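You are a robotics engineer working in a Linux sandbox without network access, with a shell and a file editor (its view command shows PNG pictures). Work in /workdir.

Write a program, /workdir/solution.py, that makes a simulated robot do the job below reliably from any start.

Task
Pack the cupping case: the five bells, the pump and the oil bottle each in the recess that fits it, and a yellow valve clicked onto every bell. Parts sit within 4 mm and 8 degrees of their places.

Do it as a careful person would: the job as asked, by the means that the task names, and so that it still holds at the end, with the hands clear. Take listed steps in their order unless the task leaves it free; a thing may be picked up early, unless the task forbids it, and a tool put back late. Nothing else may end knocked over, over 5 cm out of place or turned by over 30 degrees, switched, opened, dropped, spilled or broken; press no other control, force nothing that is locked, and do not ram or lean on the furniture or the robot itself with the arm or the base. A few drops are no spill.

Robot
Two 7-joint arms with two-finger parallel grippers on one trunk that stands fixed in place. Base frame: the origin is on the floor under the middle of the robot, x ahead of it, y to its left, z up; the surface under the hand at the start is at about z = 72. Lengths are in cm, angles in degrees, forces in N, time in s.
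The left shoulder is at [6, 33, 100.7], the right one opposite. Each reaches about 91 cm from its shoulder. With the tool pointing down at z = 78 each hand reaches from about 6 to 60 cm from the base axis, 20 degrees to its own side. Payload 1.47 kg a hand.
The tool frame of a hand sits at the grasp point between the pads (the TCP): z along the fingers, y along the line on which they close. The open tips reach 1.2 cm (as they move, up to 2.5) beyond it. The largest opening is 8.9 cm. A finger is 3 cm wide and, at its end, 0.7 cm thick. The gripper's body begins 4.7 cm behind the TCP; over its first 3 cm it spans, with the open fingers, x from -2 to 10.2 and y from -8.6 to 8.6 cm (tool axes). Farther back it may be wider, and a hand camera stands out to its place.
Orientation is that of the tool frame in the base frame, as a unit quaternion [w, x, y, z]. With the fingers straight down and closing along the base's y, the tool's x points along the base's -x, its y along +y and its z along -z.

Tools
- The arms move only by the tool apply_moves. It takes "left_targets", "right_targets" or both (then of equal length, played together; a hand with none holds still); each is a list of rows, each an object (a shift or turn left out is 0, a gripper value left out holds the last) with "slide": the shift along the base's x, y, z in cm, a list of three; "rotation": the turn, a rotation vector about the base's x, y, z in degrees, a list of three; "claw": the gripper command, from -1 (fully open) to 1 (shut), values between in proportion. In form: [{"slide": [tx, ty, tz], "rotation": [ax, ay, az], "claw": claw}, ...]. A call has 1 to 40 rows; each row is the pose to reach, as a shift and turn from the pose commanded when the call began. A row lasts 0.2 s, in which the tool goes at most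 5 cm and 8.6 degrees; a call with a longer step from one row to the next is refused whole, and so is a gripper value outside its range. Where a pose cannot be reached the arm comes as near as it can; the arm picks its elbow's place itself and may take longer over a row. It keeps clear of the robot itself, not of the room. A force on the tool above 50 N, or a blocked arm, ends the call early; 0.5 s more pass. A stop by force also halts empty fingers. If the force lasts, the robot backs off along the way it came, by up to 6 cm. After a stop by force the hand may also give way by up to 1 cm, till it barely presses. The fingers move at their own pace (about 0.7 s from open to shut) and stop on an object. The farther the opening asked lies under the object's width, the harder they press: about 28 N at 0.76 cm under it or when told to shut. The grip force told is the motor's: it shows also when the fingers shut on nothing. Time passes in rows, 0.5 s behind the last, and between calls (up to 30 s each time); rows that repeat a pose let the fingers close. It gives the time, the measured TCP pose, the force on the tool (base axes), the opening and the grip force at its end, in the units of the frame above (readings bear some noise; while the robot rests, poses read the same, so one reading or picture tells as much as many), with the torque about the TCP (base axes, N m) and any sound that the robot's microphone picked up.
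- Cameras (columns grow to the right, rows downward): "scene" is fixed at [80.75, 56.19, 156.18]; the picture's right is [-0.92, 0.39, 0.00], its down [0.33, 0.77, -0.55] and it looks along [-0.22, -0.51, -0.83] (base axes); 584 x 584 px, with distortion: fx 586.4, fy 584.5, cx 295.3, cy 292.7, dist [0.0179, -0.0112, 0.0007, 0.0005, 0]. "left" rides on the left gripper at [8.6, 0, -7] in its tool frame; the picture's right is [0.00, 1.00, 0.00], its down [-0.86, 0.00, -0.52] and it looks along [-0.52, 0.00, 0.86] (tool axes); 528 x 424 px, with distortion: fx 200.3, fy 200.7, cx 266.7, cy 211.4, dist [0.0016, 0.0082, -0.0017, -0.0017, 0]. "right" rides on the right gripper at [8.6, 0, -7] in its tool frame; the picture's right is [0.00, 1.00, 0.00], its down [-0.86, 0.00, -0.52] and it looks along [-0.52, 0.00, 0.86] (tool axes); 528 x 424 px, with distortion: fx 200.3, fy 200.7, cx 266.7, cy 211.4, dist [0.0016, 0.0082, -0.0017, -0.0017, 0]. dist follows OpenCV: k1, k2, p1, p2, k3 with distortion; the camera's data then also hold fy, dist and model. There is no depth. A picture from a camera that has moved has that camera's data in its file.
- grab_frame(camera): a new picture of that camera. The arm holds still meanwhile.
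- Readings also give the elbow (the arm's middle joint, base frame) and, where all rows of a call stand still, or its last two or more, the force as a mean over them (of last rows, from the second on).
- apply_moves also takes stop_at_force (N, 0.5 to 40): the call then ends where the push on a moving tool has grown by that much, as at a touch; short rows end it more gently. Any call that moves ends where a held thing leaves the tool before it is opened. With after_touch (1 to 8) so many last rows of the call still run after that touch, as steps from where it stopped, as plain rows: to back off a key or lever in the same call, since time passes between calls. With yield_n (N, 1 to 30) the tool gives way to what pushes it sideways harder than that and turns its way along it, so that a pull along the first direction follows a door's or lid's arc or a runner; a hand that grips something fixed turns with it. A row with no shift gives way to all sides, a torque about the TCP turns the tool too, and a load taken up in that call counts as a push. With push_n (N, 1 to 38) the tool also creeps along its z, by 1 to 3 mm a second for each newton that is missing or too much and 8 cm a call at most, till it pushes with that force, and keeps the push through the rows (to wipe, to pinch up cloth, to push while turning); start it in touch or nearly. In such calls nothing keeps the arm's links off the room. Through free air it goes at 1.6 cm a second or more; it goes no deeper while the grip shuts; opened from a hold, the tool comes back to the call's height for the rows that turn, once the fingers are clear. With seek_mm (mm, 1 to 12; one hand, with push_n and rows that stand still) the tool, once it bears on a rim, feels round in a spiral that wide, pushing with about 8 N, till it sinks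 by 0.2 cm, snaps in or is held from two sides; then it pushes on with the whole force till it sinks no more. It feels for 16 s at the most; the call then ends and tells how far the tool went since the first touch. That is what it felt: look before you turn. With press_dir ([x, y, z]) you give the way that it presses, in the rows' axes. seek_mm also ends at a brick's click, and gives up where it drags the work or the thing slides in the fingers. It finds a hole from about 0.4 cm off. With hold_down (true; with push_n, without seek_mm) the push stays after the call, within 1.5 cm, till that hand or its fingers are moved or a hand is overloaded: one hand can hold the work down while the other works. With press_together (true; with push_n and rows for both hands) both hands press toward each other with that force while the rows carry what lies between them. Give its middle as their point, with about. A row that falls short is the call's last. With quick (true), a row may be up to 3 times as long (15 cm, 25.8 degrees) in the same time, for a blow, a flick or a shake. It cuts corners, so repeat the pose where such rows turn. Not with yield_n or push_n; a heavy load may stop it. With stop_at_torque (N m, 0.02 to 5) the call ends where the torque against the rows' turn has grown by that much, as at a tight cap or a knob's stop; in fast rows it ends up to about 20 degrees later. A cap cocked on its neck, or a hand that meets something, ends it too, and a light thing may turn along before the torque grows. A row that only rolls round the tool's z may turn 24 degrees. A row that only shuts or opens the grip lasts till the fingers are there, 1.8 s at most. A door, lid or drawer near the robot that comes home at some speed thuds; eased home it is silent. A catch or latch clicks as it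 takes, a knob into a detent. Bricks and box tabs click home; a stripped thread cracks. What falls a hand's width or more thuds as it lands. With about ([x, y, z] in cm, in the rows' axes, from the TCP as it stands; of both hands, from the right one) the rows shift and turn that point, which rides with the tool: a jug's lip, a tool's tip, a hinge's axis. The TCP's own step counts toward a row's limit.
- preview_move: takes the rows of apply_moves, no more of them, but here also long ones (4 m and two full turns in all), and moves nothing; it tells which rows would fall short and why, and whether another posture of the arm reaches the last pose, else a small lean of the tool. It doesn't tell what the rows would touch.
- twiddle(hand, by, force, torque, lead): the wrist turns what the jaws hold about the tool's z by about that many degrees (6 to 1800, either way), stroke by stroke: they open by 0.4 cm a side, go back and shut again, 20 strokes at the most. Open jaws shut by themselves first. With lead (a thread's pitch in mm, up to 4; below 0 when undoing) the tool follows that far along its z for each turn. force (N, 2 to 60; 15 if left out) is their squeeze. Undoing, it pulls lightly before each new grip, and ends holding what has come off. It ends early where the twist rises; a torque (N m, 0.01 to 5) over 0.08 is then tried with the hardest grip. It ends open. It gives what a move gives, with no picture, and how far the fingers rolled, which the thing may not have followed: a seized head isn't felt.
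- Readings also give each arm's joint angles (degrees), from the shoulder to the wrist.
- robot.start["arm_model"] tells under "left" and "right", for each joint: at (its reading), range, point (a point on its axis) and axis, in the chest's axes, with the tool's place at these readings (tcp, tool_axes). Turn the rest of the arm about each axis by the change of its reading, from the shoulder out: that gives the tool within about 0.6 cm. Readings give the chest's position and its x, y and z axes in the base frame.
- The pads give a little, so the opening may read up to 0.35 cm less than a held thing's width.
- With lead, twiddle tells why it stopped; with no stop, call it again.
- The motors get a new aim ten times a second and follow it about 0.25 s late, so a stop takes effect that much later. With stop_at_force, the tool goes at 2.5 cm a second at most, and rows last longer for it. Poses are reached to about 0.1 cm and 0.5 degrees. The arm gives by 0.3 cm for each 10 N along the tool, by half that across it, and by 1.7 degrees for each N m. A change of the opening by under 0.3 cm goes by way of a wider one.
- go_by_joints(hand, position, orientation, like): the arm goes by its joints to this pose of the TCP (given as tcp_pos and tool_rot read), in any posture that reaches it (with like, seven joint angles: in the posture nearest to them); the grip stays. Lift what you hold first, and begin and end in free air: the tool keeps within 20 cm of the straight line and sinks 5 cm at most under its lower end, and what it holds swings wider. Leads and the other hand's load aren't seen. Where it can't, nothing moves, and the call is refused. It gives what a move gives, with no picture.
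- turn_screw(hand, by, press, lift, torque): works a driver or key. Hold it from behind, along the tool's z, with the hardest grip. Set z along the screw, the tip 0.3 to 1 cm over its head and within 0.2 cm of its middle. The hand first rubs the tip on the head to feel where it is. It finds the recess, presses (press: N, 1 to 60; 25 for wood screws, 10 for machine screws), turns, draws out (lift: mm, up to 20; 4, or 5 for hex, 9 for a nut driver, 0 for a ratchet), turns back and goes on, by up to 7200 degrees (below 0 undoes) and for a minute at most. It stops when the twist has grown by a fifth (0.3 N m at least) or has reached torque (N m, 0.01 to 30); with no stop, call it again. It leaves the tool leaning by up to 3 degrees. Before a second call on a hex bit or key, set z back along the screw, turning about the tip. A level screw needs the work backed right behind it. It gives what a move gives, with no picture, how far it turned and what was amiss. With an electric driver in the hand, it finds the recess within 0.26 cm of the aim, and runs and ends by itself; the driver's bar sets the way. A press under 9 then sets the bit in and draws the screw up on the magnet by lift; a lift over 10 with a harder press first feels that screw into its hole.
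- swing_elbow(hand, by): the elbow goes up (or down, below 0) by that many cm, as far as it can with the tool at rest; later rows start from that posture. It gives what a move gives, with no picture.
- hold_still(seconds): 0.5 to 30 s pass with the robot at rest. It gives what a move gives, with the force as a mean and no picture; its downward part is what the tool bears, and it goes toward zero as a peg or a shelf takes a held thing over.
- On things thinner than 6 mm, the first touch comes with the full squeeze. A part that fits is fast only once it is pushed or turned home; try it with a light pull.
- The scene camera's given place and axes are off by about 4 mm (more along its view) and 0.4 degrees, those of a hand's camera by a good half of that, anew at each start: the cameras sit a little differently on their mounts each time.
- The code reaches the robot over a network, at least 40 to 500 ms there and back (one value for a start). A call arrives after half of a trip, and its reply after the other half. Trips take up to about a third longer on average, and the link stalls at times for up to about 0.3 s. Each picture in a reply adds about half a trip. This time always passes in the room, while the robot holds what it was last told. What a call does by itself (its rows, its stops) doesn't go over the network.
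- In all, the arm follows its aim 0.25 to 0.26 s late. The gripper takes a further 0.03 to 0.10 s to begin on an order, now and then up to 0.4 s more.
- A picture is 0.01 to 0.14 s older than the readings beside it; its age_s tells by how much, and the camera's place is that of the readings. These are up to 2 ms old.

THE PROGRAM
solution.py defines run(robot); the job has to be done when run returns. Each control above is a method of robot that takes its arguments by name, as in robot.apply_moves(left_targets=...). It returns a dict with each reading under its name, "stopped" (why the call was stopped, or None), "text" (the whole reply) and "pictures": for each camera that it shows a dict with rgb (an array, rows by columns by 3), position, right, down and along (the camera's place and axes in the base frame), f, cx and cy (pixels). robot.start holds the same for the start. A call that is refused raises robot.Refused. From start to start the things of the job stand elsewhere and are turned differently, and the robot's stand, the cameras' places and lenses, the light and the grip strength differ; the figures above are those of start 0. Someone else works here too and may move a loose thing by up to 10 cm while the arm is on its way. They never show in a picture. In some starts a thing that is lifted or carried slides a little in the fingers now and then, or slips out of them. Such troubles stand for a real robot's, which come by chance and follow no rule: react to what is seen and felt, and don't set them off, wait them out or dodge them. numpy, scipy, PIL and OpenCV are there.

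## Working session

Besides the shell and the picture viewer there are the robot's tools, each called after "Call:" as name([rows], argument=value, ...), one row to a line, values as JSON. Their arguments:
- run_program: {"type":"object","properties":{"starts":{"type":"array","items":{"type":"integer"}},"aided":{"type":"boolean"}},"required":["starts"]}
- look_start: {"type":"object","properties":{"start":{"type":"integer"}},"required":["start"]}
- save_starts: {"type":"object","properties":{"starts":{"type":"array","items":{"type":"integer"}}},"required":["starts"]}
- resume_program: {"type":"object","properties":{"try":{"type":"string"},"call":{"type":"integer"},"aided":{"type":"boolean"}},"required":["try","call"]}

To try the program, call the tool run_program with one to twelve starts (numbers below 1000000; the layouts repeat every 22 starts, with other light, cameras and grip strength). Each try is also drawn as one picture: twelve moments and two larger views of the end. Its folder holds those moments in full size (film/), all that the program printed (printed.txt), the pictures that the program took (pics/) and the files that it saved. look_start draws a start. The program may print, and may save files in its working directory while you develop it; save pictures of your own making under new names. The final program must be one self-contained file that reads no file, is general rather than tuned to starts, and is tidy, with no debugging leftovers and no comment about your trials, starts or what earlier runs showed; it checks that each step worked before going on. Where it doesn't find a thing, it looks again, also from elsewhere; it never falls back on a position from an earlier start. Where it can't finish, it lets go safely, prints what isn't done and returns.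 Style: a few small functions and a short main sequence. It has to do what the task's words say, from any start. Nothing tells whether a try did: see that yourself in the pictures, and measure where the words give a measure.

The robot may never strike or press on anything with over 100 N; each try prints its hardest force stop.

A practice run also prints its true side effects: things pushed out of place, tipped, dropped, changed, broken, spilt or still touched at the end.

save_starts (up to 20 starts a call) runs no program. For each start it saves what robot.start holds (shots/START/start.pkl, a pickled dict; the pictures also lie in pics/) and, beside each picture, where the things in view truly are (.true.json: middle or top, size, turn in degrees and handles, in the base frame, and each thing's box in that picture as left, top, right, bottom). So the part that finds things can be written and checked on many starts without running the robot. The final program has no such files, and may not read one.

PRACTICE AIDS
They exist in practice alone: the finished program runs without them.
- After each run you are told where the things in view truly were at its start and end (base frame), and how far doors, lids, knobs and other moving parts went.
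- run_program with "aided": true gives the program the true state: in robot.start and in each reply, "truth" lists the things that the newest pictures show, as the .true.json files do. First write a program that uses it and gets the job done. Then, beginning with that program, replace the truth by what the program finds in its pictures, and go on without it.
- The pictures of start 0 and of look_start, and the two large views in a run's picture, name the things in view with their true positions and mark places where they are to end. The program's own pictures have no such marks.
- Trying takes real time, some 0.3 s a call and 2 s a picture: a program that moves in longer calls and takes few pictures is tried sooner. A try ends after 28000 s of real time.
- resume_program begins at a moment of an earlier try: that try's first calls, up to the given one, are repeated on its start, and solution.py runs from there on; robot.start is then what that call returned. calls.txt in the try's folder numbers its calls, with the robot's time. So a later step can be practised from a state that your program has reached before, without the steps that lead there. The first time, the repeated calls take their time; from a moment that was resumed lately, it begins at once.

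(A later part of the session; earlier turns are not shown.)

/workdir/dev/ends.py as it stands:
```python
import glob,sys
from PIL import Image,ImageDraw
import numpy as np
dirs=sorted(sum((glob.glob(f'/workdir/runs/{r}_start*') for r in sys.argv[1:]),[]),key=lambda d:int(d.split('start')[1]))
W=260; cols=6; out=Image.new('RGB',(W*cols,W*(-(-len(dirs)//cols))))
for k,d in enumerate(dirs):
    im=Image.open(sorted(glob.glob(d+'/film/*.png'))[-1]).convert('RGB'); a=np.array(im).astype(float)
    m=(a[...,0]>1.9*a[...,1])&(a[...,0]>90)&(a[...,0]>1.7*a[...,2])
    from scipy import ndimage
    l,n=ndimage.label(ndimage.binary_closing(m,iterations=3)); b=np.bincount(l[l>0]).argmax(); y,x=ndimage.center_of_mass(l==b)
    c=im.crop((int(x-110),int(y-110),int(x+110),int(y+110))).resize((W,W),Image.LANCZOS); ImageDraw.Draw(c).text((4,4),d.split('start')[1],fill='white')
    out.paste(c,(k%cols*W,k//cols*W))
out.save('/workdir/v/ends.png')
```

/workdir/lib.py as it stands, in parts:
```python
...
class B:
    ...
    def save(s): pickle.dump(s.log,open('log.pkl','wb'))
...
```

Call:
run_program(starts=[330253,330276,330299,330322,330345,330368,330391,330414,330437,330460,330483], aided=false)

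```text
start 330253: the program ran to its end; ended at 896 s after 476 calls; force stops 0; side effects: none; picture: runs/032_start330253/film.png
truly, at the start (base frame, cm): largest cupping bell middle [74.7, -20.6, 76.1], turned 84.0 degrees; large cupping bell middle [84.1, 33.1, 75.2], turned -130.0 degrees; medium cupping bell middle [67.8, 24.4, 76.1], turned 25.0 degrees; small cupping bell middle [50.0, -1.0, 76.1], turned -47.0 degrees; smallest cupping bell middle [90.3, -19.1, 75.2], turned -149.0 degrees; cupping pump middle [50.7, 23.1, 74.1], turned 91.0 degrees; mugwort oil bottle middle [60.6, 31.5, 75.2], turned 9.0 degrees; cupping valve middle [47.0, -20.2, 74.1], turned 32.0 degrees; cupping valve middle [38.8, -3.5, 73.2], turned 9.0 degrees; cupping valve middle [48.5, 7.6, 74.1], turned 114.0 degrees; cupping valve middle [37.1, 16.6, 73.2], turned -124.0 degrees; cupping valve middle [85.4, -14.4, 73.2], turned 22.0 degrees; yellow t-shirt middle [59.6, 45.4, 75.0]; cupping work board middle [63.5, 1.0, 72.4], turned -90.0 degrees; cupping case middle [67.5, 1.0, 74.2], turned -90.0 degrees; green t-shirt middle [58.9, -41.0, 74.6]
truly, at the end (base frame, cm): largest cupping bell middle [71.8, 9.9, 77.3], turned 97.0 degrees; large cupping bell middle [72.3, 0.4, 77.3], turned -149.0 degrees; medium cupping bell middle [72.4, -8.6, 77.3], turned 9.0 degrees; small cupping bell middle [64.6, 10.9, 77.3], turned -30.0 degrees; smallest cupping bell middle [65.4, 3.9, 77.3], turned -123.0 degrees; cupping pump middle [60.4, 0.4, 75.3], turned -90.0 degrees; mugwort oil bottle middle [65.8, -9.1, 77.3], turned -90.0 degrees; cupping valve middle [72.3, 0.4, 80.7], turned 51.0 degrees; cupping valve middle [72.4, -8.6, 80.7],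 turned -15.0 degrees; cupping valve middle [65.4, 3.9, 80.6], turned 100.0 degrees; cupping valve middle [71.8, 9.9, 80.7], turned -154.0 degrees; cupping valve middle [64.6, 10.9, 80.6], turned 113.0 degrees; green t-shirt middle [58.9, -41.0, 74.6]; yellow t-shirt middle [59.6, 45.4, 75.0]
truly, parts that move: flat batteries drawer slides from 0 (shut) to 90 (open) mm: 0 at the start, 0 to 0 on the way, 0 at the end; spare pegs drawer slides from 0 (shut) to 90 (open) mm: 0 at the start, 0 to 0 on the way, 0 at the end; rubber bands drawer slides from 0 (shut) to 90 (open) mm: 0 at the start, 0 to 0 on the way, 0 at the end; odds and ends drawer slides from 0 (shut) to 90 (open) mm: 0 at the start, 0 to 0 on the way, 0 at the end
Looking again: the 5.1 cm bell is not where it was.
Looking again: no loose oil bottle is in sight.
The case is packed.

start 330276: the program ran to its end; ended at 947 s after 475 calls; force stops 0; side effects: none; picture: runs/032_start330276/film.png
truly, at the start (base frame, cm): largest cupping bell middle [77.3, -14.7, 76.1], turned -123.0 degrees; large cupping bell middle [77.0, 38.9, 76.1], turned -55.0 degrees; medium cupping bell middle [42.5, 25.0, 75.2], turned -167.0 degrees; small cupping bell middle [61.5, -10.6, 76.1], turned 6.0 degrees; smallest cupping bell middle [58.2, -17.9, 76.1], turned -177.0 degrees; cupping pump middle [63.9, 35.2, 74.1], turned -11.0 degrees; mugwort oil bottle middle [43.2, 16.1, 75.2], turned -113.0 degrees; cupping valve middle [85.4, 28.7, 74.1], turned -134.0 degrees; cupping valve middle [72.3, -6.6, 74.1], turned -94.0 degrees; cupping valve middle [43.3, -1.0, 73.2], turned 65.0 degrees; cupping valve middle [48.9, 6.8, 72.9], turned 15.0 degrees; cupping valve middle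 [48.4, -5.8, 73.2], turned 27.0 degrees; yellow t-shirt middle [64.6, 55.4, 75.0]; cupping work board middle [68.5, 11.0, 72.4], turned -90.0 degrees; cupping case middle [72.5, 11.0, 74.2], turned -90.0 degrees; green t-shirt middle [63.9, -31.0, 74.6]
truly, at the end (base frame, cm): largest cupping bell middle [76.7, 19.9, 77.3], turned -103.0 degrees; large cupping bell middle [77.3, 10.4, 77.3], turned -69.0 degrees; medium cupping bell middle [77.4, 1.4, 77.3], turned 164.0 degrees; small cupping bell middle [69.6, 20.9, 77.3], turned 33.0 degrees; smallest cupping bell middle [70.4, 14.0, 77.3], turned -115.0 degrees; cupping pump middle [65.4, 10.5, 75.3], turned -90.0 degrees; mugwort oil bottle middle [70.7, 0.9, 77.3], turned -91.0 degrees; cupping valve middle [69.6, 20.9, 80.6], turned -120.0 degrees; cupping valve middle [77.4, 1.4, 80.7], turned -141.0 degrees; cupping valve middle [76.8, 19.9, 80.7], turned 95.0 degrees; cupping valve middle [70.4, 14.0, 80.6], turned 49.0 degrees; cupping valve middle [77.3, 10.4, 80.7], turned 59.0 degrees; green t-shirt middle [63.9, -31.0, 74.6]; yellow t-shirt middle [64.6, 55.4, 75.0]
truly, parts that move: rubber bands drawer slides from 0 (shut) to 90 (open) mm: 0 at the start, 0 to 0 on the way, 0 at the end; odds and ends drawer slides from 0 (shut) to 90 (open) mm: 0 at the start, 0 to 0 on the way, 0 at the end
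Looking again: the fingers did not close on the valve.
The case is packed.

start 330299: the program ran to its end; ended at 830 s after 368 calls; force stops 0; side effects: none; picture: runs/032_start330299/film.png
truly, at the start (base frame, cm): largest cupping bell middle [83.6, -12.7, 75.2], turned -78.0 degrees; large cupping bell middle [65.5, 34.5, 76.1], turned 176.0 degrees; medium cupping bell middle [79.4, 26.2, 76.1], turned 14.0 degrees; small cupping bell middle [42.4, -17.8, 75.2], turned -45.0 degrees; smallest cupping bell middle [72.4, -26.3, 73.4], turned 11.0 degrees; cupping pump middle [43.6, 29.7, 73.8], turned -128.0 degrees; mugwort oil bottle middle [69.2, 23.6, 76.1], turned -155.0 degrees; cupping valve middle [61.7, -11.2, 74.1], turned -52.0 degrees; cupping valve middle [53.4, 21.5, 74.1], turned 151.0 degrees; cupping valve middle [38.1, 4.6, 73.2], turned 156.0 degrees; cupping valve middle [51.7, -16.3, 74.1], turned 21.0 degrees; cupping valve middle [45.3, -4.7, 73.2], turned -137.0 degrees; green t-shirt middle [58.9, -36.0, 74.6]; cupping work board middle [63.5, 6.0, 72.4], turned -90.0 degrees; cupping case middle [67.5, 6.0, 74.2], turned -90.0 degrees
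truly, at the end (base frame, cm): largest cupping bell middle [71.8, 15.1, 77.3], turned -61.0 degrees; large cupping bell middle [72.4, 5.7, 77.3], turned 149.0 degrees; medium cupping bell middle [72.3, -3.5, 77.3], turned -13.0 degrees; small cupping bell middle [64.5, 16.0, 77.3], turned -3.0 degrees; smallest cupping bell middle [65.4, 9.0, 77.3], turned 30.0 degrees; cupping pump middle [60.3, 5.6, 75.3], turned -89.0 degrees; mugwort oil bottle middle [65.8, -4.0, 77.3], turned -90.0 degrees; cupping valve middle [72.3, -3.5, 80.7], turned 5.0 degrees; cupping valve middle [65.4, 9.0, 80.6], turned 136.0 degrees; cupping valve middle [71.8, 15.1, 80.7], turned -164.0 degrees; cupping valve middle [64.5, 16.0, 80.6], turned 54.0 degrees; cupping valve middle [72.4, 5.7, 80.7], turned -105.0 degrees; green t-shirt middle [58.9, -36.0, 74.6]; yellow t-shirt middle [59.6, 50.4, 75.0]
truly, parts that move: flat batteries drawer slides from 0 (shut) to 90 (open) mm: 0 at the start, 0 to 0 on the way, 0 at the end; spare pegs drawer slides from 0 (shut) to 90 (open) mm: 0 at the start, 0 to 0 on the way, 0 at the end; rubber bands drawer slides from 0 (shut) to 90 (open) mm: 0 at the start, 0 to 0 on the way, 0 at the end; odds and ends drawer slides from 0 (shut) to 90 (open) mm: 0 at the start, 0 to 0 on the way, 0 at the end
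The case is packed.

start 330322: the program ran to its end; ended at 814 s after 399 calls; force stops 0; side effects: none; picture: runs/032_start330322/film.png
truly, at the start (base frame, cm): largest cupping bell middle [84.0, -20.1, 75.2], turned -102.0 degrees; large cupping bell middle [70.4, 26.6, 76.1], turned 168.0 degrees; medium cupping bell middle [53.8, 26.2, 76.1], turned 90.0 degrees; small cupping bell middle [49.0, -18.0, 76.1], turned -14.0 degrees; smallest cupping bell middle [58.4, -16.6, 76.1], turned 149.0 degrees; cupping pump middle [49.8, 10.5, 74.1], turned -88.0 degrees; mugwort oil bottle middle [73.2, 39.2, 73.3], turned 76.0 degrees; cupping valve middle [65.8, -17.3, 74.1], turned 139.0 degrees; cupping valve middle [36.0, 12.2, 73.2], turned 133.0 degrees; cupping valve middle [72.9, -16.1, 74.1], turned -88.0 degrees; cupping valve middle [51.9, 21.6, 74.1], turned -180.0 degrees; cupping valve middle [40.5, 24.1, 73.2], turned 33.0 degrees; green t-shirt middle [58.9, -36.0, 74.6]; cupping work board middle [63.5, 6.0, 72.4], turned -90.0 degrees; cupping case middle [67.5, 6.0, 74.2], turned -90.0 degrees
truly, at the end (base frame, cm): largest cupping bell middle [71.7, 15.1, 77.3], turned -55.0 degrees; large cupping bell middle [72.4, 5.5, 77.3], turned 162.0 degrees; medium cupping bell middle [72.4, -3.4, 77.3], turned 71.0 degrees; small cupping bell middle [64.6, 16.1, 77.3], turned 22.0 degrees; smallest cupping bell middle [65.4, 9.0, 77.3], turned 153.0 degrees; cupping pump middle [60.4, 5.6, 75.3], turned -89.0 degrees; mugwort oil bottle middle [65.8, -4.0, 77.3], turned -90.0 degrees; cupping valve middle [64.6, 16.1, 80.6], turned 167.0 degrees; cupping valve middle [71.7, 15.1, 80.7], turned -124.0 degrees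; cupping valve middle [65.4, 9.0, 80.6], turned -27.0 degrees; cupping valve middle [72.4, -3.4, 80.7], turned 161.0 degrees; cupping valve middle [72.4, 5.5, 80.7], turned 7.0 degrees; green t-shirt middle [58.9, -36.0, 74.6]; yellow t-shirt middle [59.6, 50.4, 75.0]
truly, parts that move: flat batteries drawer slides from 0 (shut) to 90 (open) mm: 0 at the start, 0 to 0 on the way, 0 at the end; spare pegs drawer slides from 0 (shut) to 90 (open) mm: 0 at the start, 0 to 0 on the way, 0 at the end; rubber bands drawer slides from 0 (shut) to 90 (open) mm: 0 at the start, 0 to 0 on the way, 0 at the end; odds and ends drawer slides from 0 (shut) to 90 (open) mm: 0 at the start, 0 to 0 on the way, 0 at the end
The case is packed.

start 330345: the program ran to its end; ended at 869 s after 446 calls; force stops 0; side effects: none; picture: runs/032_start330345/film.png
truly, at the start (base frame, cm): largest cupping bell middle [84.5, 1.9, 75.2], turned 117.0 degrees; large cupping bell middle [59.9, 28.8, 76.1], turned -114.0 degrees; medium cupping bell middle [86.6, 13.3, 75.2], turned -33.0 degrees; small cupping bell middle [41.1, -5.1, 73.8], turned 86.0 degrees; smallest cupping bell middle [54.8, -16.0, 76.1], turned 92.0 degrees; cupping pump middle [43.0, 24.1, 73.8], turned -39.0 degrees; mugwort oil bottle middle [41.9, 7.2, 73.0], turned -94.0 degrees; cupping valve middle [68.9, 31.1, 74.1], turned 156.0 degrees; cupping valve middle [72.7, 32.2, 74.1], turned 101.0 degrees; cupping valve middle [43.0, -17.4, 73.2], turned 106.0 degrees; cupping valve middle [53.4, 10.5, 74.1], turned -44.0 degrees; cupping valve middle [40.1, 2.2, 73.2], turned 68.0 degrees; green t-shirt middle [58.9, -36.0, 74.6]; cupping work board middle [63.5, 6.0, 72.4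], turned -90.0 degrees; cupping case middle [67.5, 6.0, 74.2], turned -90.0 degrees; yellow t-shirt middle [59.6, 50.4, 75.0]
truly, at the end (base frame, cm): largest cupping bell middle [71.8, 15.0, 77.3], turned 99.0 degrees; large cupping bell middle [72.4, 5.5, 77.3], turned -149.0 degrees; medium cupping bell middle [72.4, -3.4, 77.3], turned -168.0 degrees; small cupping bell middle [64.5, 16.0, 77.3], turned -47.0 degrees; smallest cupping bell middle [65.4, 9.0, 77.3], turned 128.0 degrees; cupping pump middle [60.3, 5.5, 75.3], turned -90.0 degrees; mugwort oil bottle middle [65.7, -4.0, 77.3], turned 90.0 degrees; cupping valve middle [65.4, 9.0, 80.6], turned 147.0 degrees; cupping valve middle [64.5, 16.0, 80.6], turned 88.0 degrees; cupping valve middle [71.8, 15.0, 80.7], turned 150.0 degrees; cupping valve middle [72.4, -3.4, 80.6], turned -13.0 degrees; cupping valve middle [72.4, 5.5, 80.7], turned 85.0 degrees; green t-shirt middle [58.9, -36.0, 74.6]; yellow t-shirt middle [59.6, 50.4, 75.0]
truly, parts that move: flat batteries drawer slides from 0 (shut) to 90 (open) mm: 0 at the start, 0 to 0 on the way, 0 at the end; spare pegs drawer slides from 0 (shut) to 90 (open) mm: 0 at the start, 0 to 0 on the way, 0 at the end; rubber bands drawer slides from 0 (shut) to 90 (open) mm: 0 at the start, 0 to 0 on the way, 0 at the end; odds and ends drawer slides from 0 (shut) to 90 (open) mm: 0 at the start, 0 to 0 on the way, 0 at the end
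Looking again: the 4.4 cm bell slipped out of the fingers.
The case is packed.

start 330368: the program ran to its end; ended at 769 s after 395 calls; force stops 0; side effects: none; picture: runs/032_start330368/film.png
truly, at the start (base frame, cm): largest cupping bell middle [57.8, -21.9, 76.1], turned 178.0 degrees; large cupping bell middle [52.1, 6.9, 76.1], turned -98.0 degrees; medium cupping bell middle [78.3, 32.1, 76.1], turned 83.0 degrees; small cupping bell middle [68.5, -20.9, 76.1], turned -93.0 degrees; smallest cupping bell middle [75.8, -20.5, 76.1], turned -172.0 degrees; cupping pump middle [39.5, 25.7, 73.2], turned -73.0 degrees; mugwort oil bottle middle [64.3, 23.8, 76.1], turned 69.0 degrees; cupping valve middle [44.8, -15.7, 72.9], turned -85.0 degrees; cupping valve middle [42.4, 15.1, 73.2], turned -17.0 degrees; cupping valve middle [59.4, 28.0, 74.1], turned 58.0 degrees; cupping valve middle [45.2, 9.5, 73.2], turned 128.0 degrees; cupping valve middle [41.5, -8.9, 73.2], turned -17.0 degrees; green t-shirt middle [58.9, -36.0, 74.6]; cupping work board middle [63.5, 6.0, 72.4], turned -90.0 degrees; cupping case middle [67.5, 6.0, 74.2], turned -90.0 degrees
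truly, at the end (base frame, cm): largest cupping bell middle [71.7, 14.9, 77.3], turned -141.0 degrees; large cupping bell middle [72.4, 5.5, 77.3], turned -113.0 degrees; medium cupping bell middle [72.4, -3.5, 77.3], turned 52.0 degrees; small cupping bell middle [64.6, 15.9, 77.3], turned -81.0 degrees; smallest cupping bell middle [65.4, 9.1, 77.3], turned -155.0 degrees; cupping pump middle [60.4, 5.5, 75.3], turned -90.0 degrees; mugwort oil bottle middle [65.8, -4.0, 77.3], turned 90.0 degrees; cupping valve middle [65.4, 9.1, 80.6], turned -81.0 degrees; cupping valve middle [72.4, -3.5, 80.7], turned -42.0 degrees; cupping valve middle [64.6, 15.9, 80.6], turned 43.0 degrees; cupping valve middle [71.7, 14.9, 80.7], turned 108.0 degrees; cupping valve middle [72.4, 5.4, 80.7], turned -3.0 degrees; green t-shirt middle [58.9, -36.0, 74.6]; yellow t-shirt middle [59.6, 50.4, 75.0]
truly, parts that move: flat batteries drawer slides from 0 (shut) to 90 (open) mm: 0 at the start, 0 to 0 on the way, 0 at the end; spare pegs drawer slides from 0 (shut) to 90 (open) mm: 0 at the start, 0 to 0 on the way, 0 at the end; rubber bands drawer slides from 0 (shut) to 90 (open) mm: 0 at the start, 0 to 0 on the way, 0 at the end; odds and ends drawer slides from 0 (shut) to 90 (open) mm: 0 at the start, 0 to 0 on the way, 0 at the end
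The case is packed.

start 330391: the program ran to its end; ended at 813 s after 404 calls; force stops 0; side effects: none; picture: runs/032_start330391/film.png
truly, at the start (base frame, cm): largest cupping bell middle [73.0, -18.2, 76.1], turned -165.0 degrees; large cupping bell middle [73.0, 24.6, 76.1], turned -95.0 degrees; medium cupping bell middle [87.3, 31.0, 74.1], turned 28.0 degrees; small cupping bell middle [63.8, -19.5, 76.1], turned -19.0 degrees; smallest cupping bell middle [50.8, 3.4, 76.1], turned 66.0 degrees; cupping pump middle [51.5, 20.5, 74.1], turned -84.0 degrees; mugwort oil bottle middle [60.8, 23.1, 76.1], turned -136.0 degrees; cupping valve middle [37.6, 10.3, 73.2], turned -55.0 degrees; cupping valve middle [41.4, 16.1, 73.2], turned -118.0 degrees; cupping valve middle [54.0, 7.9, 74.1], turned -94.0 degrees; cupping valve middle [47.8, -4.2, 74.1], turned 134.0 degrees; cupping valve middle [45.2, 3.1, 73.2], turned 118.0 degrees; cupping work board middle [63.5, 1.0, 72.4], turned -90.0 degrees; cupping case middle [67.5, 1.0, 74.2], turned -90.0 degrees; green t-shirt middle [58.9, -41.0, 74.6]
truly, at the end (base frame, cm): largest cupping bell middle [71.8, 10.0, 77.3], turned 162.0 degrees; large cupping bell middle [72.4, 0.5, 77.3], turned -110.0 degrees; medium cupping bell middle [72.5, -8.3, 77.3], turned -150.0 degrees; small cupping bell middle [64.5, 11.0, 77.3], turned -7.0 degrees; smallest cupping bell middle [65.5, 4.0, 77.3], turned 61.0 degrees; cupping pump middle [60.4, 0.6, 75.3], turned -91.0 degrees; mugwort oil bottle middle [65.8, -9.0, 77.3], turned -90.0 degrees; cupping valve middle [71.8, 10.0, 80.7], turned -102.0 degrees; cupping valve middle [64.5, 11.0, 80.6], turned -99.0 degrees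; cupping valve middle [65.5, 4.0, 80.6], turned -105.0 degrees; cupping valve middle [72.5, -8.3, 80.7], turned 109.0 degrees; cupping valve middle [72.4, 0.5, 80.7], turned 92.0 degrees; green t-shirt middle [58.9, -41.0, 74.6]; yellow t-shirt middle [59.6, 45.4, 75.0]
truly, parts that move: flat batteries drawer slides from 0 (shut) to 90 (open) mm: 0 at the start, 0 to 0 on the way, 0 at the end
The case is packed.

start 330414: the program ran to its end; ended at 971 s after 475 calls; force stops 0; side effects: none; picture: runs/032_start330414/film.png
truly, at the start (base frame, cm): largest cupping bell middle [66.0, -24.9, 76.1], turned -133.0 degrees; large cupping bell middle [56.9, 23.2, 76.1], turned -118.0 degrees; medium cupping bell middle [78.9, 22.9, 76.1], turned 166.0 degrees; small cupping bell middle [40.8, -3.9, 73.8], turned 55.0 degrees; smallest cupping bell middle [47.3, -17.9, 76.1], turned -154.0 degrees; cupping pump middle [47.6, 14.8, 74.1], turned -89.0 degrees; mugwort oil bottle middle [76.1, 16.6, 76.1], turned -154.0 degrees; cupping valve middle [36.2, -4.2, 73.2], turned 1.0 degrees; cupping valve middle [66.7, -35.5, 72.9], turned -146.0 degrees; cupping valve middle [43.5, -7.4, 72.9], turned 87.0 degrees; cupping valve middle [83.4, 4.4, 72.9], turned 96.0 degrees; cupping valve middle [39.0, -12.6, 73.2], turned 97.0 degrees; yellow t-shirt middle [59.6, 40.4, 75.0]; cupping work board middle [63.5, -4.0, 72.4], turned -90.0 degrees; cupping case middle [67.5, -4.0, 74.2], turned -90.0 degrees; green t-shirt middle [58.9, -46.0, 74.6]
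truly, at the end (base frame, cm): largest cupping bell middle [71.9, 5.1, 77.3], turned -114.0 degrees; large cupping bell middle [72.4, -4.5, 77.3], turned -135.0 degrees; medium cupping bell middle [72.5, -13.4, 77.3], turned -179.0 degrees; small cupping bell middle [64.6, 6.1, 77.3], turned 3.0 degrees; smallest cupping bell middle [65.4, -0.9, 77.3], turned -131.0 degrees; cupping pump middle [60.4, -4.3, 75.3], turned -90.0 degrees; mugwort oil bottle middle [65.8, -14.0, 77.3], turned -90.0 degrees; cupping valve middle [72.4, -4.5, 80.7], turned 28.0 degrees; cupping valve middle [71.9, 5.1, 80.7], turned -58.0 degrees; cupping valve middle [64.6, 6.1, 80.6], turned 106.0 degrees; cupping valve middle [65.4, -0.9, 80.6], turned 161.0 degrees; cupping valve middle [72.5, -13.4, 80.6], turned 6.0 degrees; yellow t-shirt middle [59.6, 40.4, 75.0]; green t-shirt middle [59.0, -45.7, 74.3]
truly, parts that move: flat batteries drawer slides from 0 (shut) to 90 (open) mm: 0 at the start, 0 to 0 on the way, 0 at the end; spare pegs drawer slides from 0 (shut) to 90 (open) mm: 0 at the start, 0 to 0 on the way, 0 at the end; rubber bands drawer slides from 0 (shut) to 90 (open) mm: 0 at the start, 0 to 0 on the way, 0 at the end; odds and ends drawer slides from 0 (shut) to 90 (open) mm: 0 at the start, 0 to 0 on the way, 0 at the end
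The case is packed.

start 330437: the program ran to its end; ended at 783 s after 405 calls; force stops 0; side effects: none; picture: runs/032_start330437/film.png
truly, at the start (base frame, cm): largest cupping bell middle [88.6, 8.0, 75.2], turned -97.0 degrees; large cupping bell middle [49.5, 30.4, 76.1], turned 46.0 degrees; medium cupping bell middle [73.3, 33.2, 76.1], turned 134.0 degrees; small cupping bell middle [52.2, -18.9, 76.1], turned -165.0 degrees; smallest cupping bell middle [85.0, -11.6, 73.4], turned -91.0 degrees; cupping pump middle [43.8, 19.5, 73.9], turned 171.0 degrees; mugwort oil bottle middle [58.0, 24.5, 76.1], turned -53.0 degrees; cupping valve middle [47.0, -21.7, 74.1], turned -121.0 degrees; cupping valve middle [44.8, -13.8, 72.9], turned 86.0 degrees; cupping valve middle [64.9, -15.0, 74.1], turned -75.0 degrees; cupping valve middle [40.6, 6.7, 73.2], turned -128.0 degrees; cupping valve middle [57.4, -17.5, 74.1], turned 96.0 degrees; green t-shirt middle [58.9, -36.0, 74.6]; cupping work board middle [63.5, 6.0, 72.4], turned -90.0 degrees
truly, at the end (base frame, cm): largest cupping bell middle [71.7, 15.0, 77.3], turned -65.0 degrees; large cupping bell middle [72.5, 5.4, 77.3], turned 32.0 degrees; medium cupping bell middle [72.4, -3.5, 77.3], turned 95.0 degrees; small cupping bell middle [64.6, 16.0, 77.3], turned -127.0 degrees; smallest cupping bell middle [65.4, 9.1, 77.3], turned -150.0 degrees; cupping pump middle [60.4, 5.6, 75.3], turned -90.0 degrees; mugwort oil bottle middle [65.8, -3.9, 77.3], turned -90.0 degrees; cupping valve middle [72.5, 5.4, 80.7], turned -91.0 degrees; cupping valve middle [65.4, 9.1, 80.6], turned -102.0 degrees; cupping valve middle [71.7, 15.0, 80.7], turned -109.0 degrees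; cupping valve middle [64.6, 16.0, 80.6], turned 154.0 degrees; green t-shirt middle [58.9, -36.0, 74.6]; yellow t-shirt middle [59.6, 50.4, 75.0]
truly, parts that move: spare pegs drawer slides from 0 (shut) to 90 (open) mm: 0 at the start, 0 to 0 on the way, 0 at the end; rubber bands drawer slides from 0 (shut) to 90 (open) mm: 0 at the start, 0 to 0 on the way, 0 at the end; flat batteries drawer slides from 0 (shut) to 90 (open) mm: 0 at the start, 0 to 0 on the way, 0 at the end; odds and ends drawer slides from 0 (shut) to 90 (open) mm: 0 at the start, 0 to 0 on the way, 0 at the end
The case is packed.

start 330460: the program ran to its end; ended at 746 s after 361 calls; force stops 0; side effects: none; picture: runs/032_start330460/film.png
truly, at the start (base frame, cm): largest cupping bell middle [83.2, -8.5, 75.7], turned -115.0 degrees; large cupping bell middle [42.9, 36.2, 75.2], turned -19.0 degrees; medium cupping bell middle [79.6, 33.8, 76.1], turned -144.0 degrees; small cupping bell middle [53.1, -17.7, 76.1], turned -54.0 degrees; smallest cupping bell middle [62.3, -14.5, 76.1], turned 56.0 degrees; cupping pump middle [51.5, 30.5, 74.1], turned -84.0 degrees; mugwort oil bottle middle [65.8, 36.7, 76.1], turned -46.0 degrees; cupping valve middle [46.8, 13.4, 74.1], turned -55.0 degrees; cupping valve middle [57.8, 35.8, 74.1], turned 75.0 degrees; cupping valve middle [69.7, 31.3, 74.1], turned 41.0 degrees; cupping valve middle [72.0, -16.8, 74.1], turned -125.0 degrees; cupping valve middle [53.9, -1.3, 74.1], turned 49.0 degrees; green t-shirt middle [58.9, -31.0, 74.6]; yellow t-shirt middle [59.6, 55.4, 75.0]; cupping work board middle [63.5, 11.0, 72.4], turned -90.0 degrees; cupping case middle [67.5, 11.0, 74.2], turned -90.0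 degrees
truly, at the end (base frame, cm): largest cupping bell middle [71.7, 20.1, 77.3], turned -86.0 degrees; large cupping bell middle [72.4, 10.5, 77.3], turned -49.0 degrees; medium cupping bell middle [72.3, 1.6, 77.3], turned -168.0 degrees; small cupping bell middle [64.6, 21.0, 77.3], turned 0.0 degrees; smallest cupping bell middle [65.4, 14.0, 77.3], turned 73.0 degrees; cupping pump middle [60.4, 10.5, 75.3], turned -89.0 degrees; mugwort oil bottle middle [65.8, 0.9, 77.3], turned -90.0 degrees; cupping valve middle [72.3, 1.6, 80.7], turned -98.0 degrees; cupping valve middle [64.6, 21.0, 80.6], turned 64.0 degrees; cupping valve middle [72.4, 10.5, 80.7], turned 30.0 degrees; cupping valve middle [71.7, 20.1, 80.7], turned -114.0 degrees; cupping valve middle [65.4, 14.0, 80.6], turned 32.0 degrees; green t-shirt middle [58.9, -31.0, 74.6]; yellow t-shirt middle [59.6, 55.4, 75.0]
truly, parts that move: flat batteries drawer slides from 0 (shut) to 90 (open) mm: 0 at the start, 0 to 0 on the way, 0 at the end; spare pegs drawer slides from 0 (shut) to 90 (open) mm: 0 at the start, 0 to 0 on the way, 0 at the end; rubber bands drawer slides from 0 (shut) to 90 (open) mm: 0 at the start, 0 to 0 on the way, 0 at the end; odds and ends drawer slides from 0 (shut) to 90 (open) mm: 0 at the start, 0 to 0 on the way, 0 at the end
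The case is packed.

start 330483: the program ran to its end; ended at 1016 s after 440 calls; force stops 0; side effects: none; picture: runs/032_start330483/film.png
truly, at the start (base frame, cm): largest cupping bell middle [86.8, 3.7, 75.2], turned -2.0 degrees; large cupping bell middle [61.2, 35.8, 76.1], turned -122.0 degrees; medium cupping bell middle [77.7, 31.4, 76.1], turned -72.0 degrees; small cupping bell middle [43.6, -1.4, 75.2], turned 15.0 degrees; smallest cupping bell middle [51.1, -10.3, 76.1], turned -46.0 degrees; cupping pump middle [49.4, 32.9, 74.1], turned -101.0 degrees; mugwort oil bottle middle [50.7, 22.2, 76.1], turned 158.0 degrees; cupping valve middle [84.4, 18.8, 73.2], turned -99.0 degrees; cupping valve middle [47.1, 4.6, 74.1], turned -52.0 degrees; cupping valve middle [41.1, 12.3, 73.2], turned -123.0 degrees; cupping valve middle [60.3, -16.4, 74.1], turned -77.0 degrees; cupping valve middle [65.1, -19.3, 73.2], turned -129.0 degrees; green t-shirt middle [58.9, -31.0, 74.6]; cupping work board middle [63.5, 11.0, 72.4], turned -90.0 degrees; cupping case middle [67.5, 11.0, 74.2], turned -90.0 degrees; yellow t-shirt middle [59.6, 55.4, 75.0]
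truly, at the end (base frame, cm): largest cupping bell middle [71.8, 19.8, 77.3], turned 1.0 degrees; large cupping bell middle [72.4, 10.5, 77.3], turned -138.0 degrees; medium cupping bell middle [72.4, 1.6, 77.3], turned -103.0 degrees; small cupping bell middle [64.5, 21.0, 77.3], turned 46.0 degrees; smallest cupping bell middle [65.4, 14.0, 77.3], turned -10.0 degrees; cupping pump middle [60.4, 10.4, 75.3], turned -91.0 degrees; mugwort oil bottle middle [65.7, 1.1, 77.3], turned 90.0 degrees; cupping valve middle [64.5, 21.0, 80.6], turned 150.0 degrees; cupping valve middle [71.8, 19.8, 80.7], turned -38.0 degrees; cupping valve middle [72.4, 1.6, 80.7], turned -147.0 degrees; cupping valve middle [72.4, 10.5, 80.7], turned -45.0 degrees; cupping valve middle [65.4, 14.0, 80.6], turned -69.0 degrees; green t-shirt middle [59.0, -30.8, 74.4]; yellow t-shirt middle [59.6, 55.4, 75.0]
truly, parts that move: flat batteries drawer slides from 0 (shut) to 90 (open) mm: 0 at the start, 0 to 0 on the way, 0 at the end; spare pegs drawer slides from 0 (shut) to 90 (open) mm: 0 at the start, 0 to 0 on the way, 0 at the end; rubber bands drawer slides from 0 (shut) to 90 (open) mm: 0 at the start, 0 to 0 on the way, 0 at the end; odds and ends drawer slides from 0 (shut) to 90 (open) mm: 0 at the start, 0 to 0 on the way, 0 at the end
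Looking again: the fingers did not close on the valve.
The case is packed.
```

```bash
cd /workdir/dev; python ends.py 032; ls /workdir/runs/032_start330437 /workdir/runs/032_start330437/film; ls /workdir/runs/032_start330437/pics | tail -30; cat /workdir/runs/032_start330437/printed.txt; grep -n -i -E "click|thud|sound" /workdir/runs/032_start330437/calls.txt | head -30
```

```text
/workdir/runs/032_start330437:
calls.txt
film
film.png
pics
printed.txt
solution.py

/workdir/runs/032_start330437/film:
00_0s.png
01_24s.png
02_66s.png
03_114s.png
04_148s.png
05_184s.png
06_260s.png
07_322s.png
08_405s.png
09_502s.png
10_691s.png
11_783s.png
399_left.json
399_left.png
410_left.json
410_left.png
419_left.json
419_left.png
425_left.json
425_left.png
427_left.json
427_left.png
429_left.json
429_left.png
431_left.json
431_left.png
434_left.json
434_left.png
436_left.json
436_left.png
439_right.json
439_right.png
441_right.json
441_right.png
443_right.json
443_right.png
445_right.json
445_right.png
448_right.json
448_right.png
450_right.json
450_right.png
The case is packed.
```

View /workdir/runs/032_start330437/film.png

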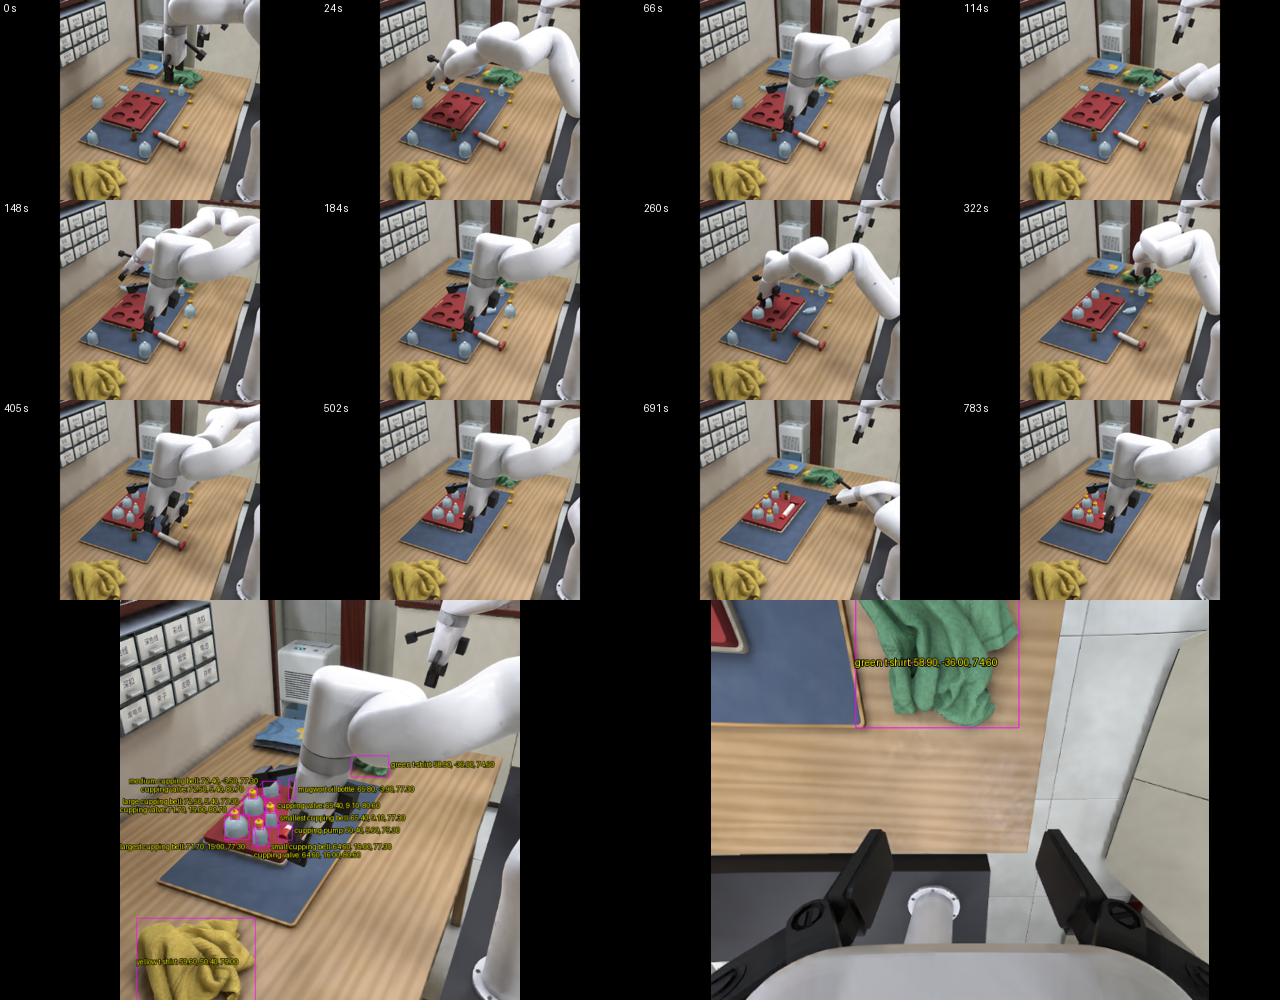

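View /workdir/v/ends.png

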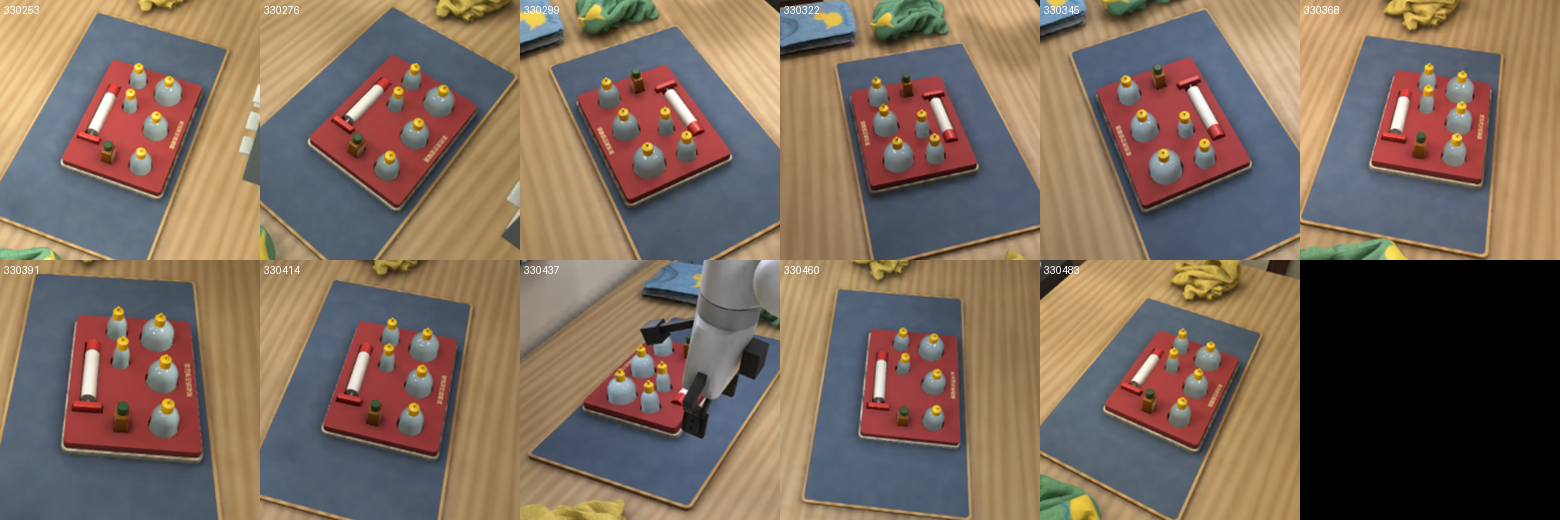

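```bash
cd /workdir/runs/032_start330437; python - <<'E'
from PIL import Image
ims=[Image.open(f'pics/{n}.png').convert('RGB') for n in ('429_left','431_left','443_right','445_right')]
W,H=ims[0].size
s=Image.new('RGB',(W*2,H*2))
for i,im in enumerate(ims): s.paste(im,((i%2)*W,(i//2)*H))
s=s.resize((int(W*2*1.4),int(H*2*1.4)),Image.LANCZOS)
s.save('/workdir/v/check330437.png')
E
tail -8 calls.txt | cut -c1-220
```

```text
398 764.4 s grab_frame
399 769.0 s apply_moves
400 769.1 s grab_frame
401 773.0 s apply_moves
402 773.1 s grab_frame
403 777.6 s apply_moves
404 778.8 s apply_moves
405 783.3 s go_by_joints
```

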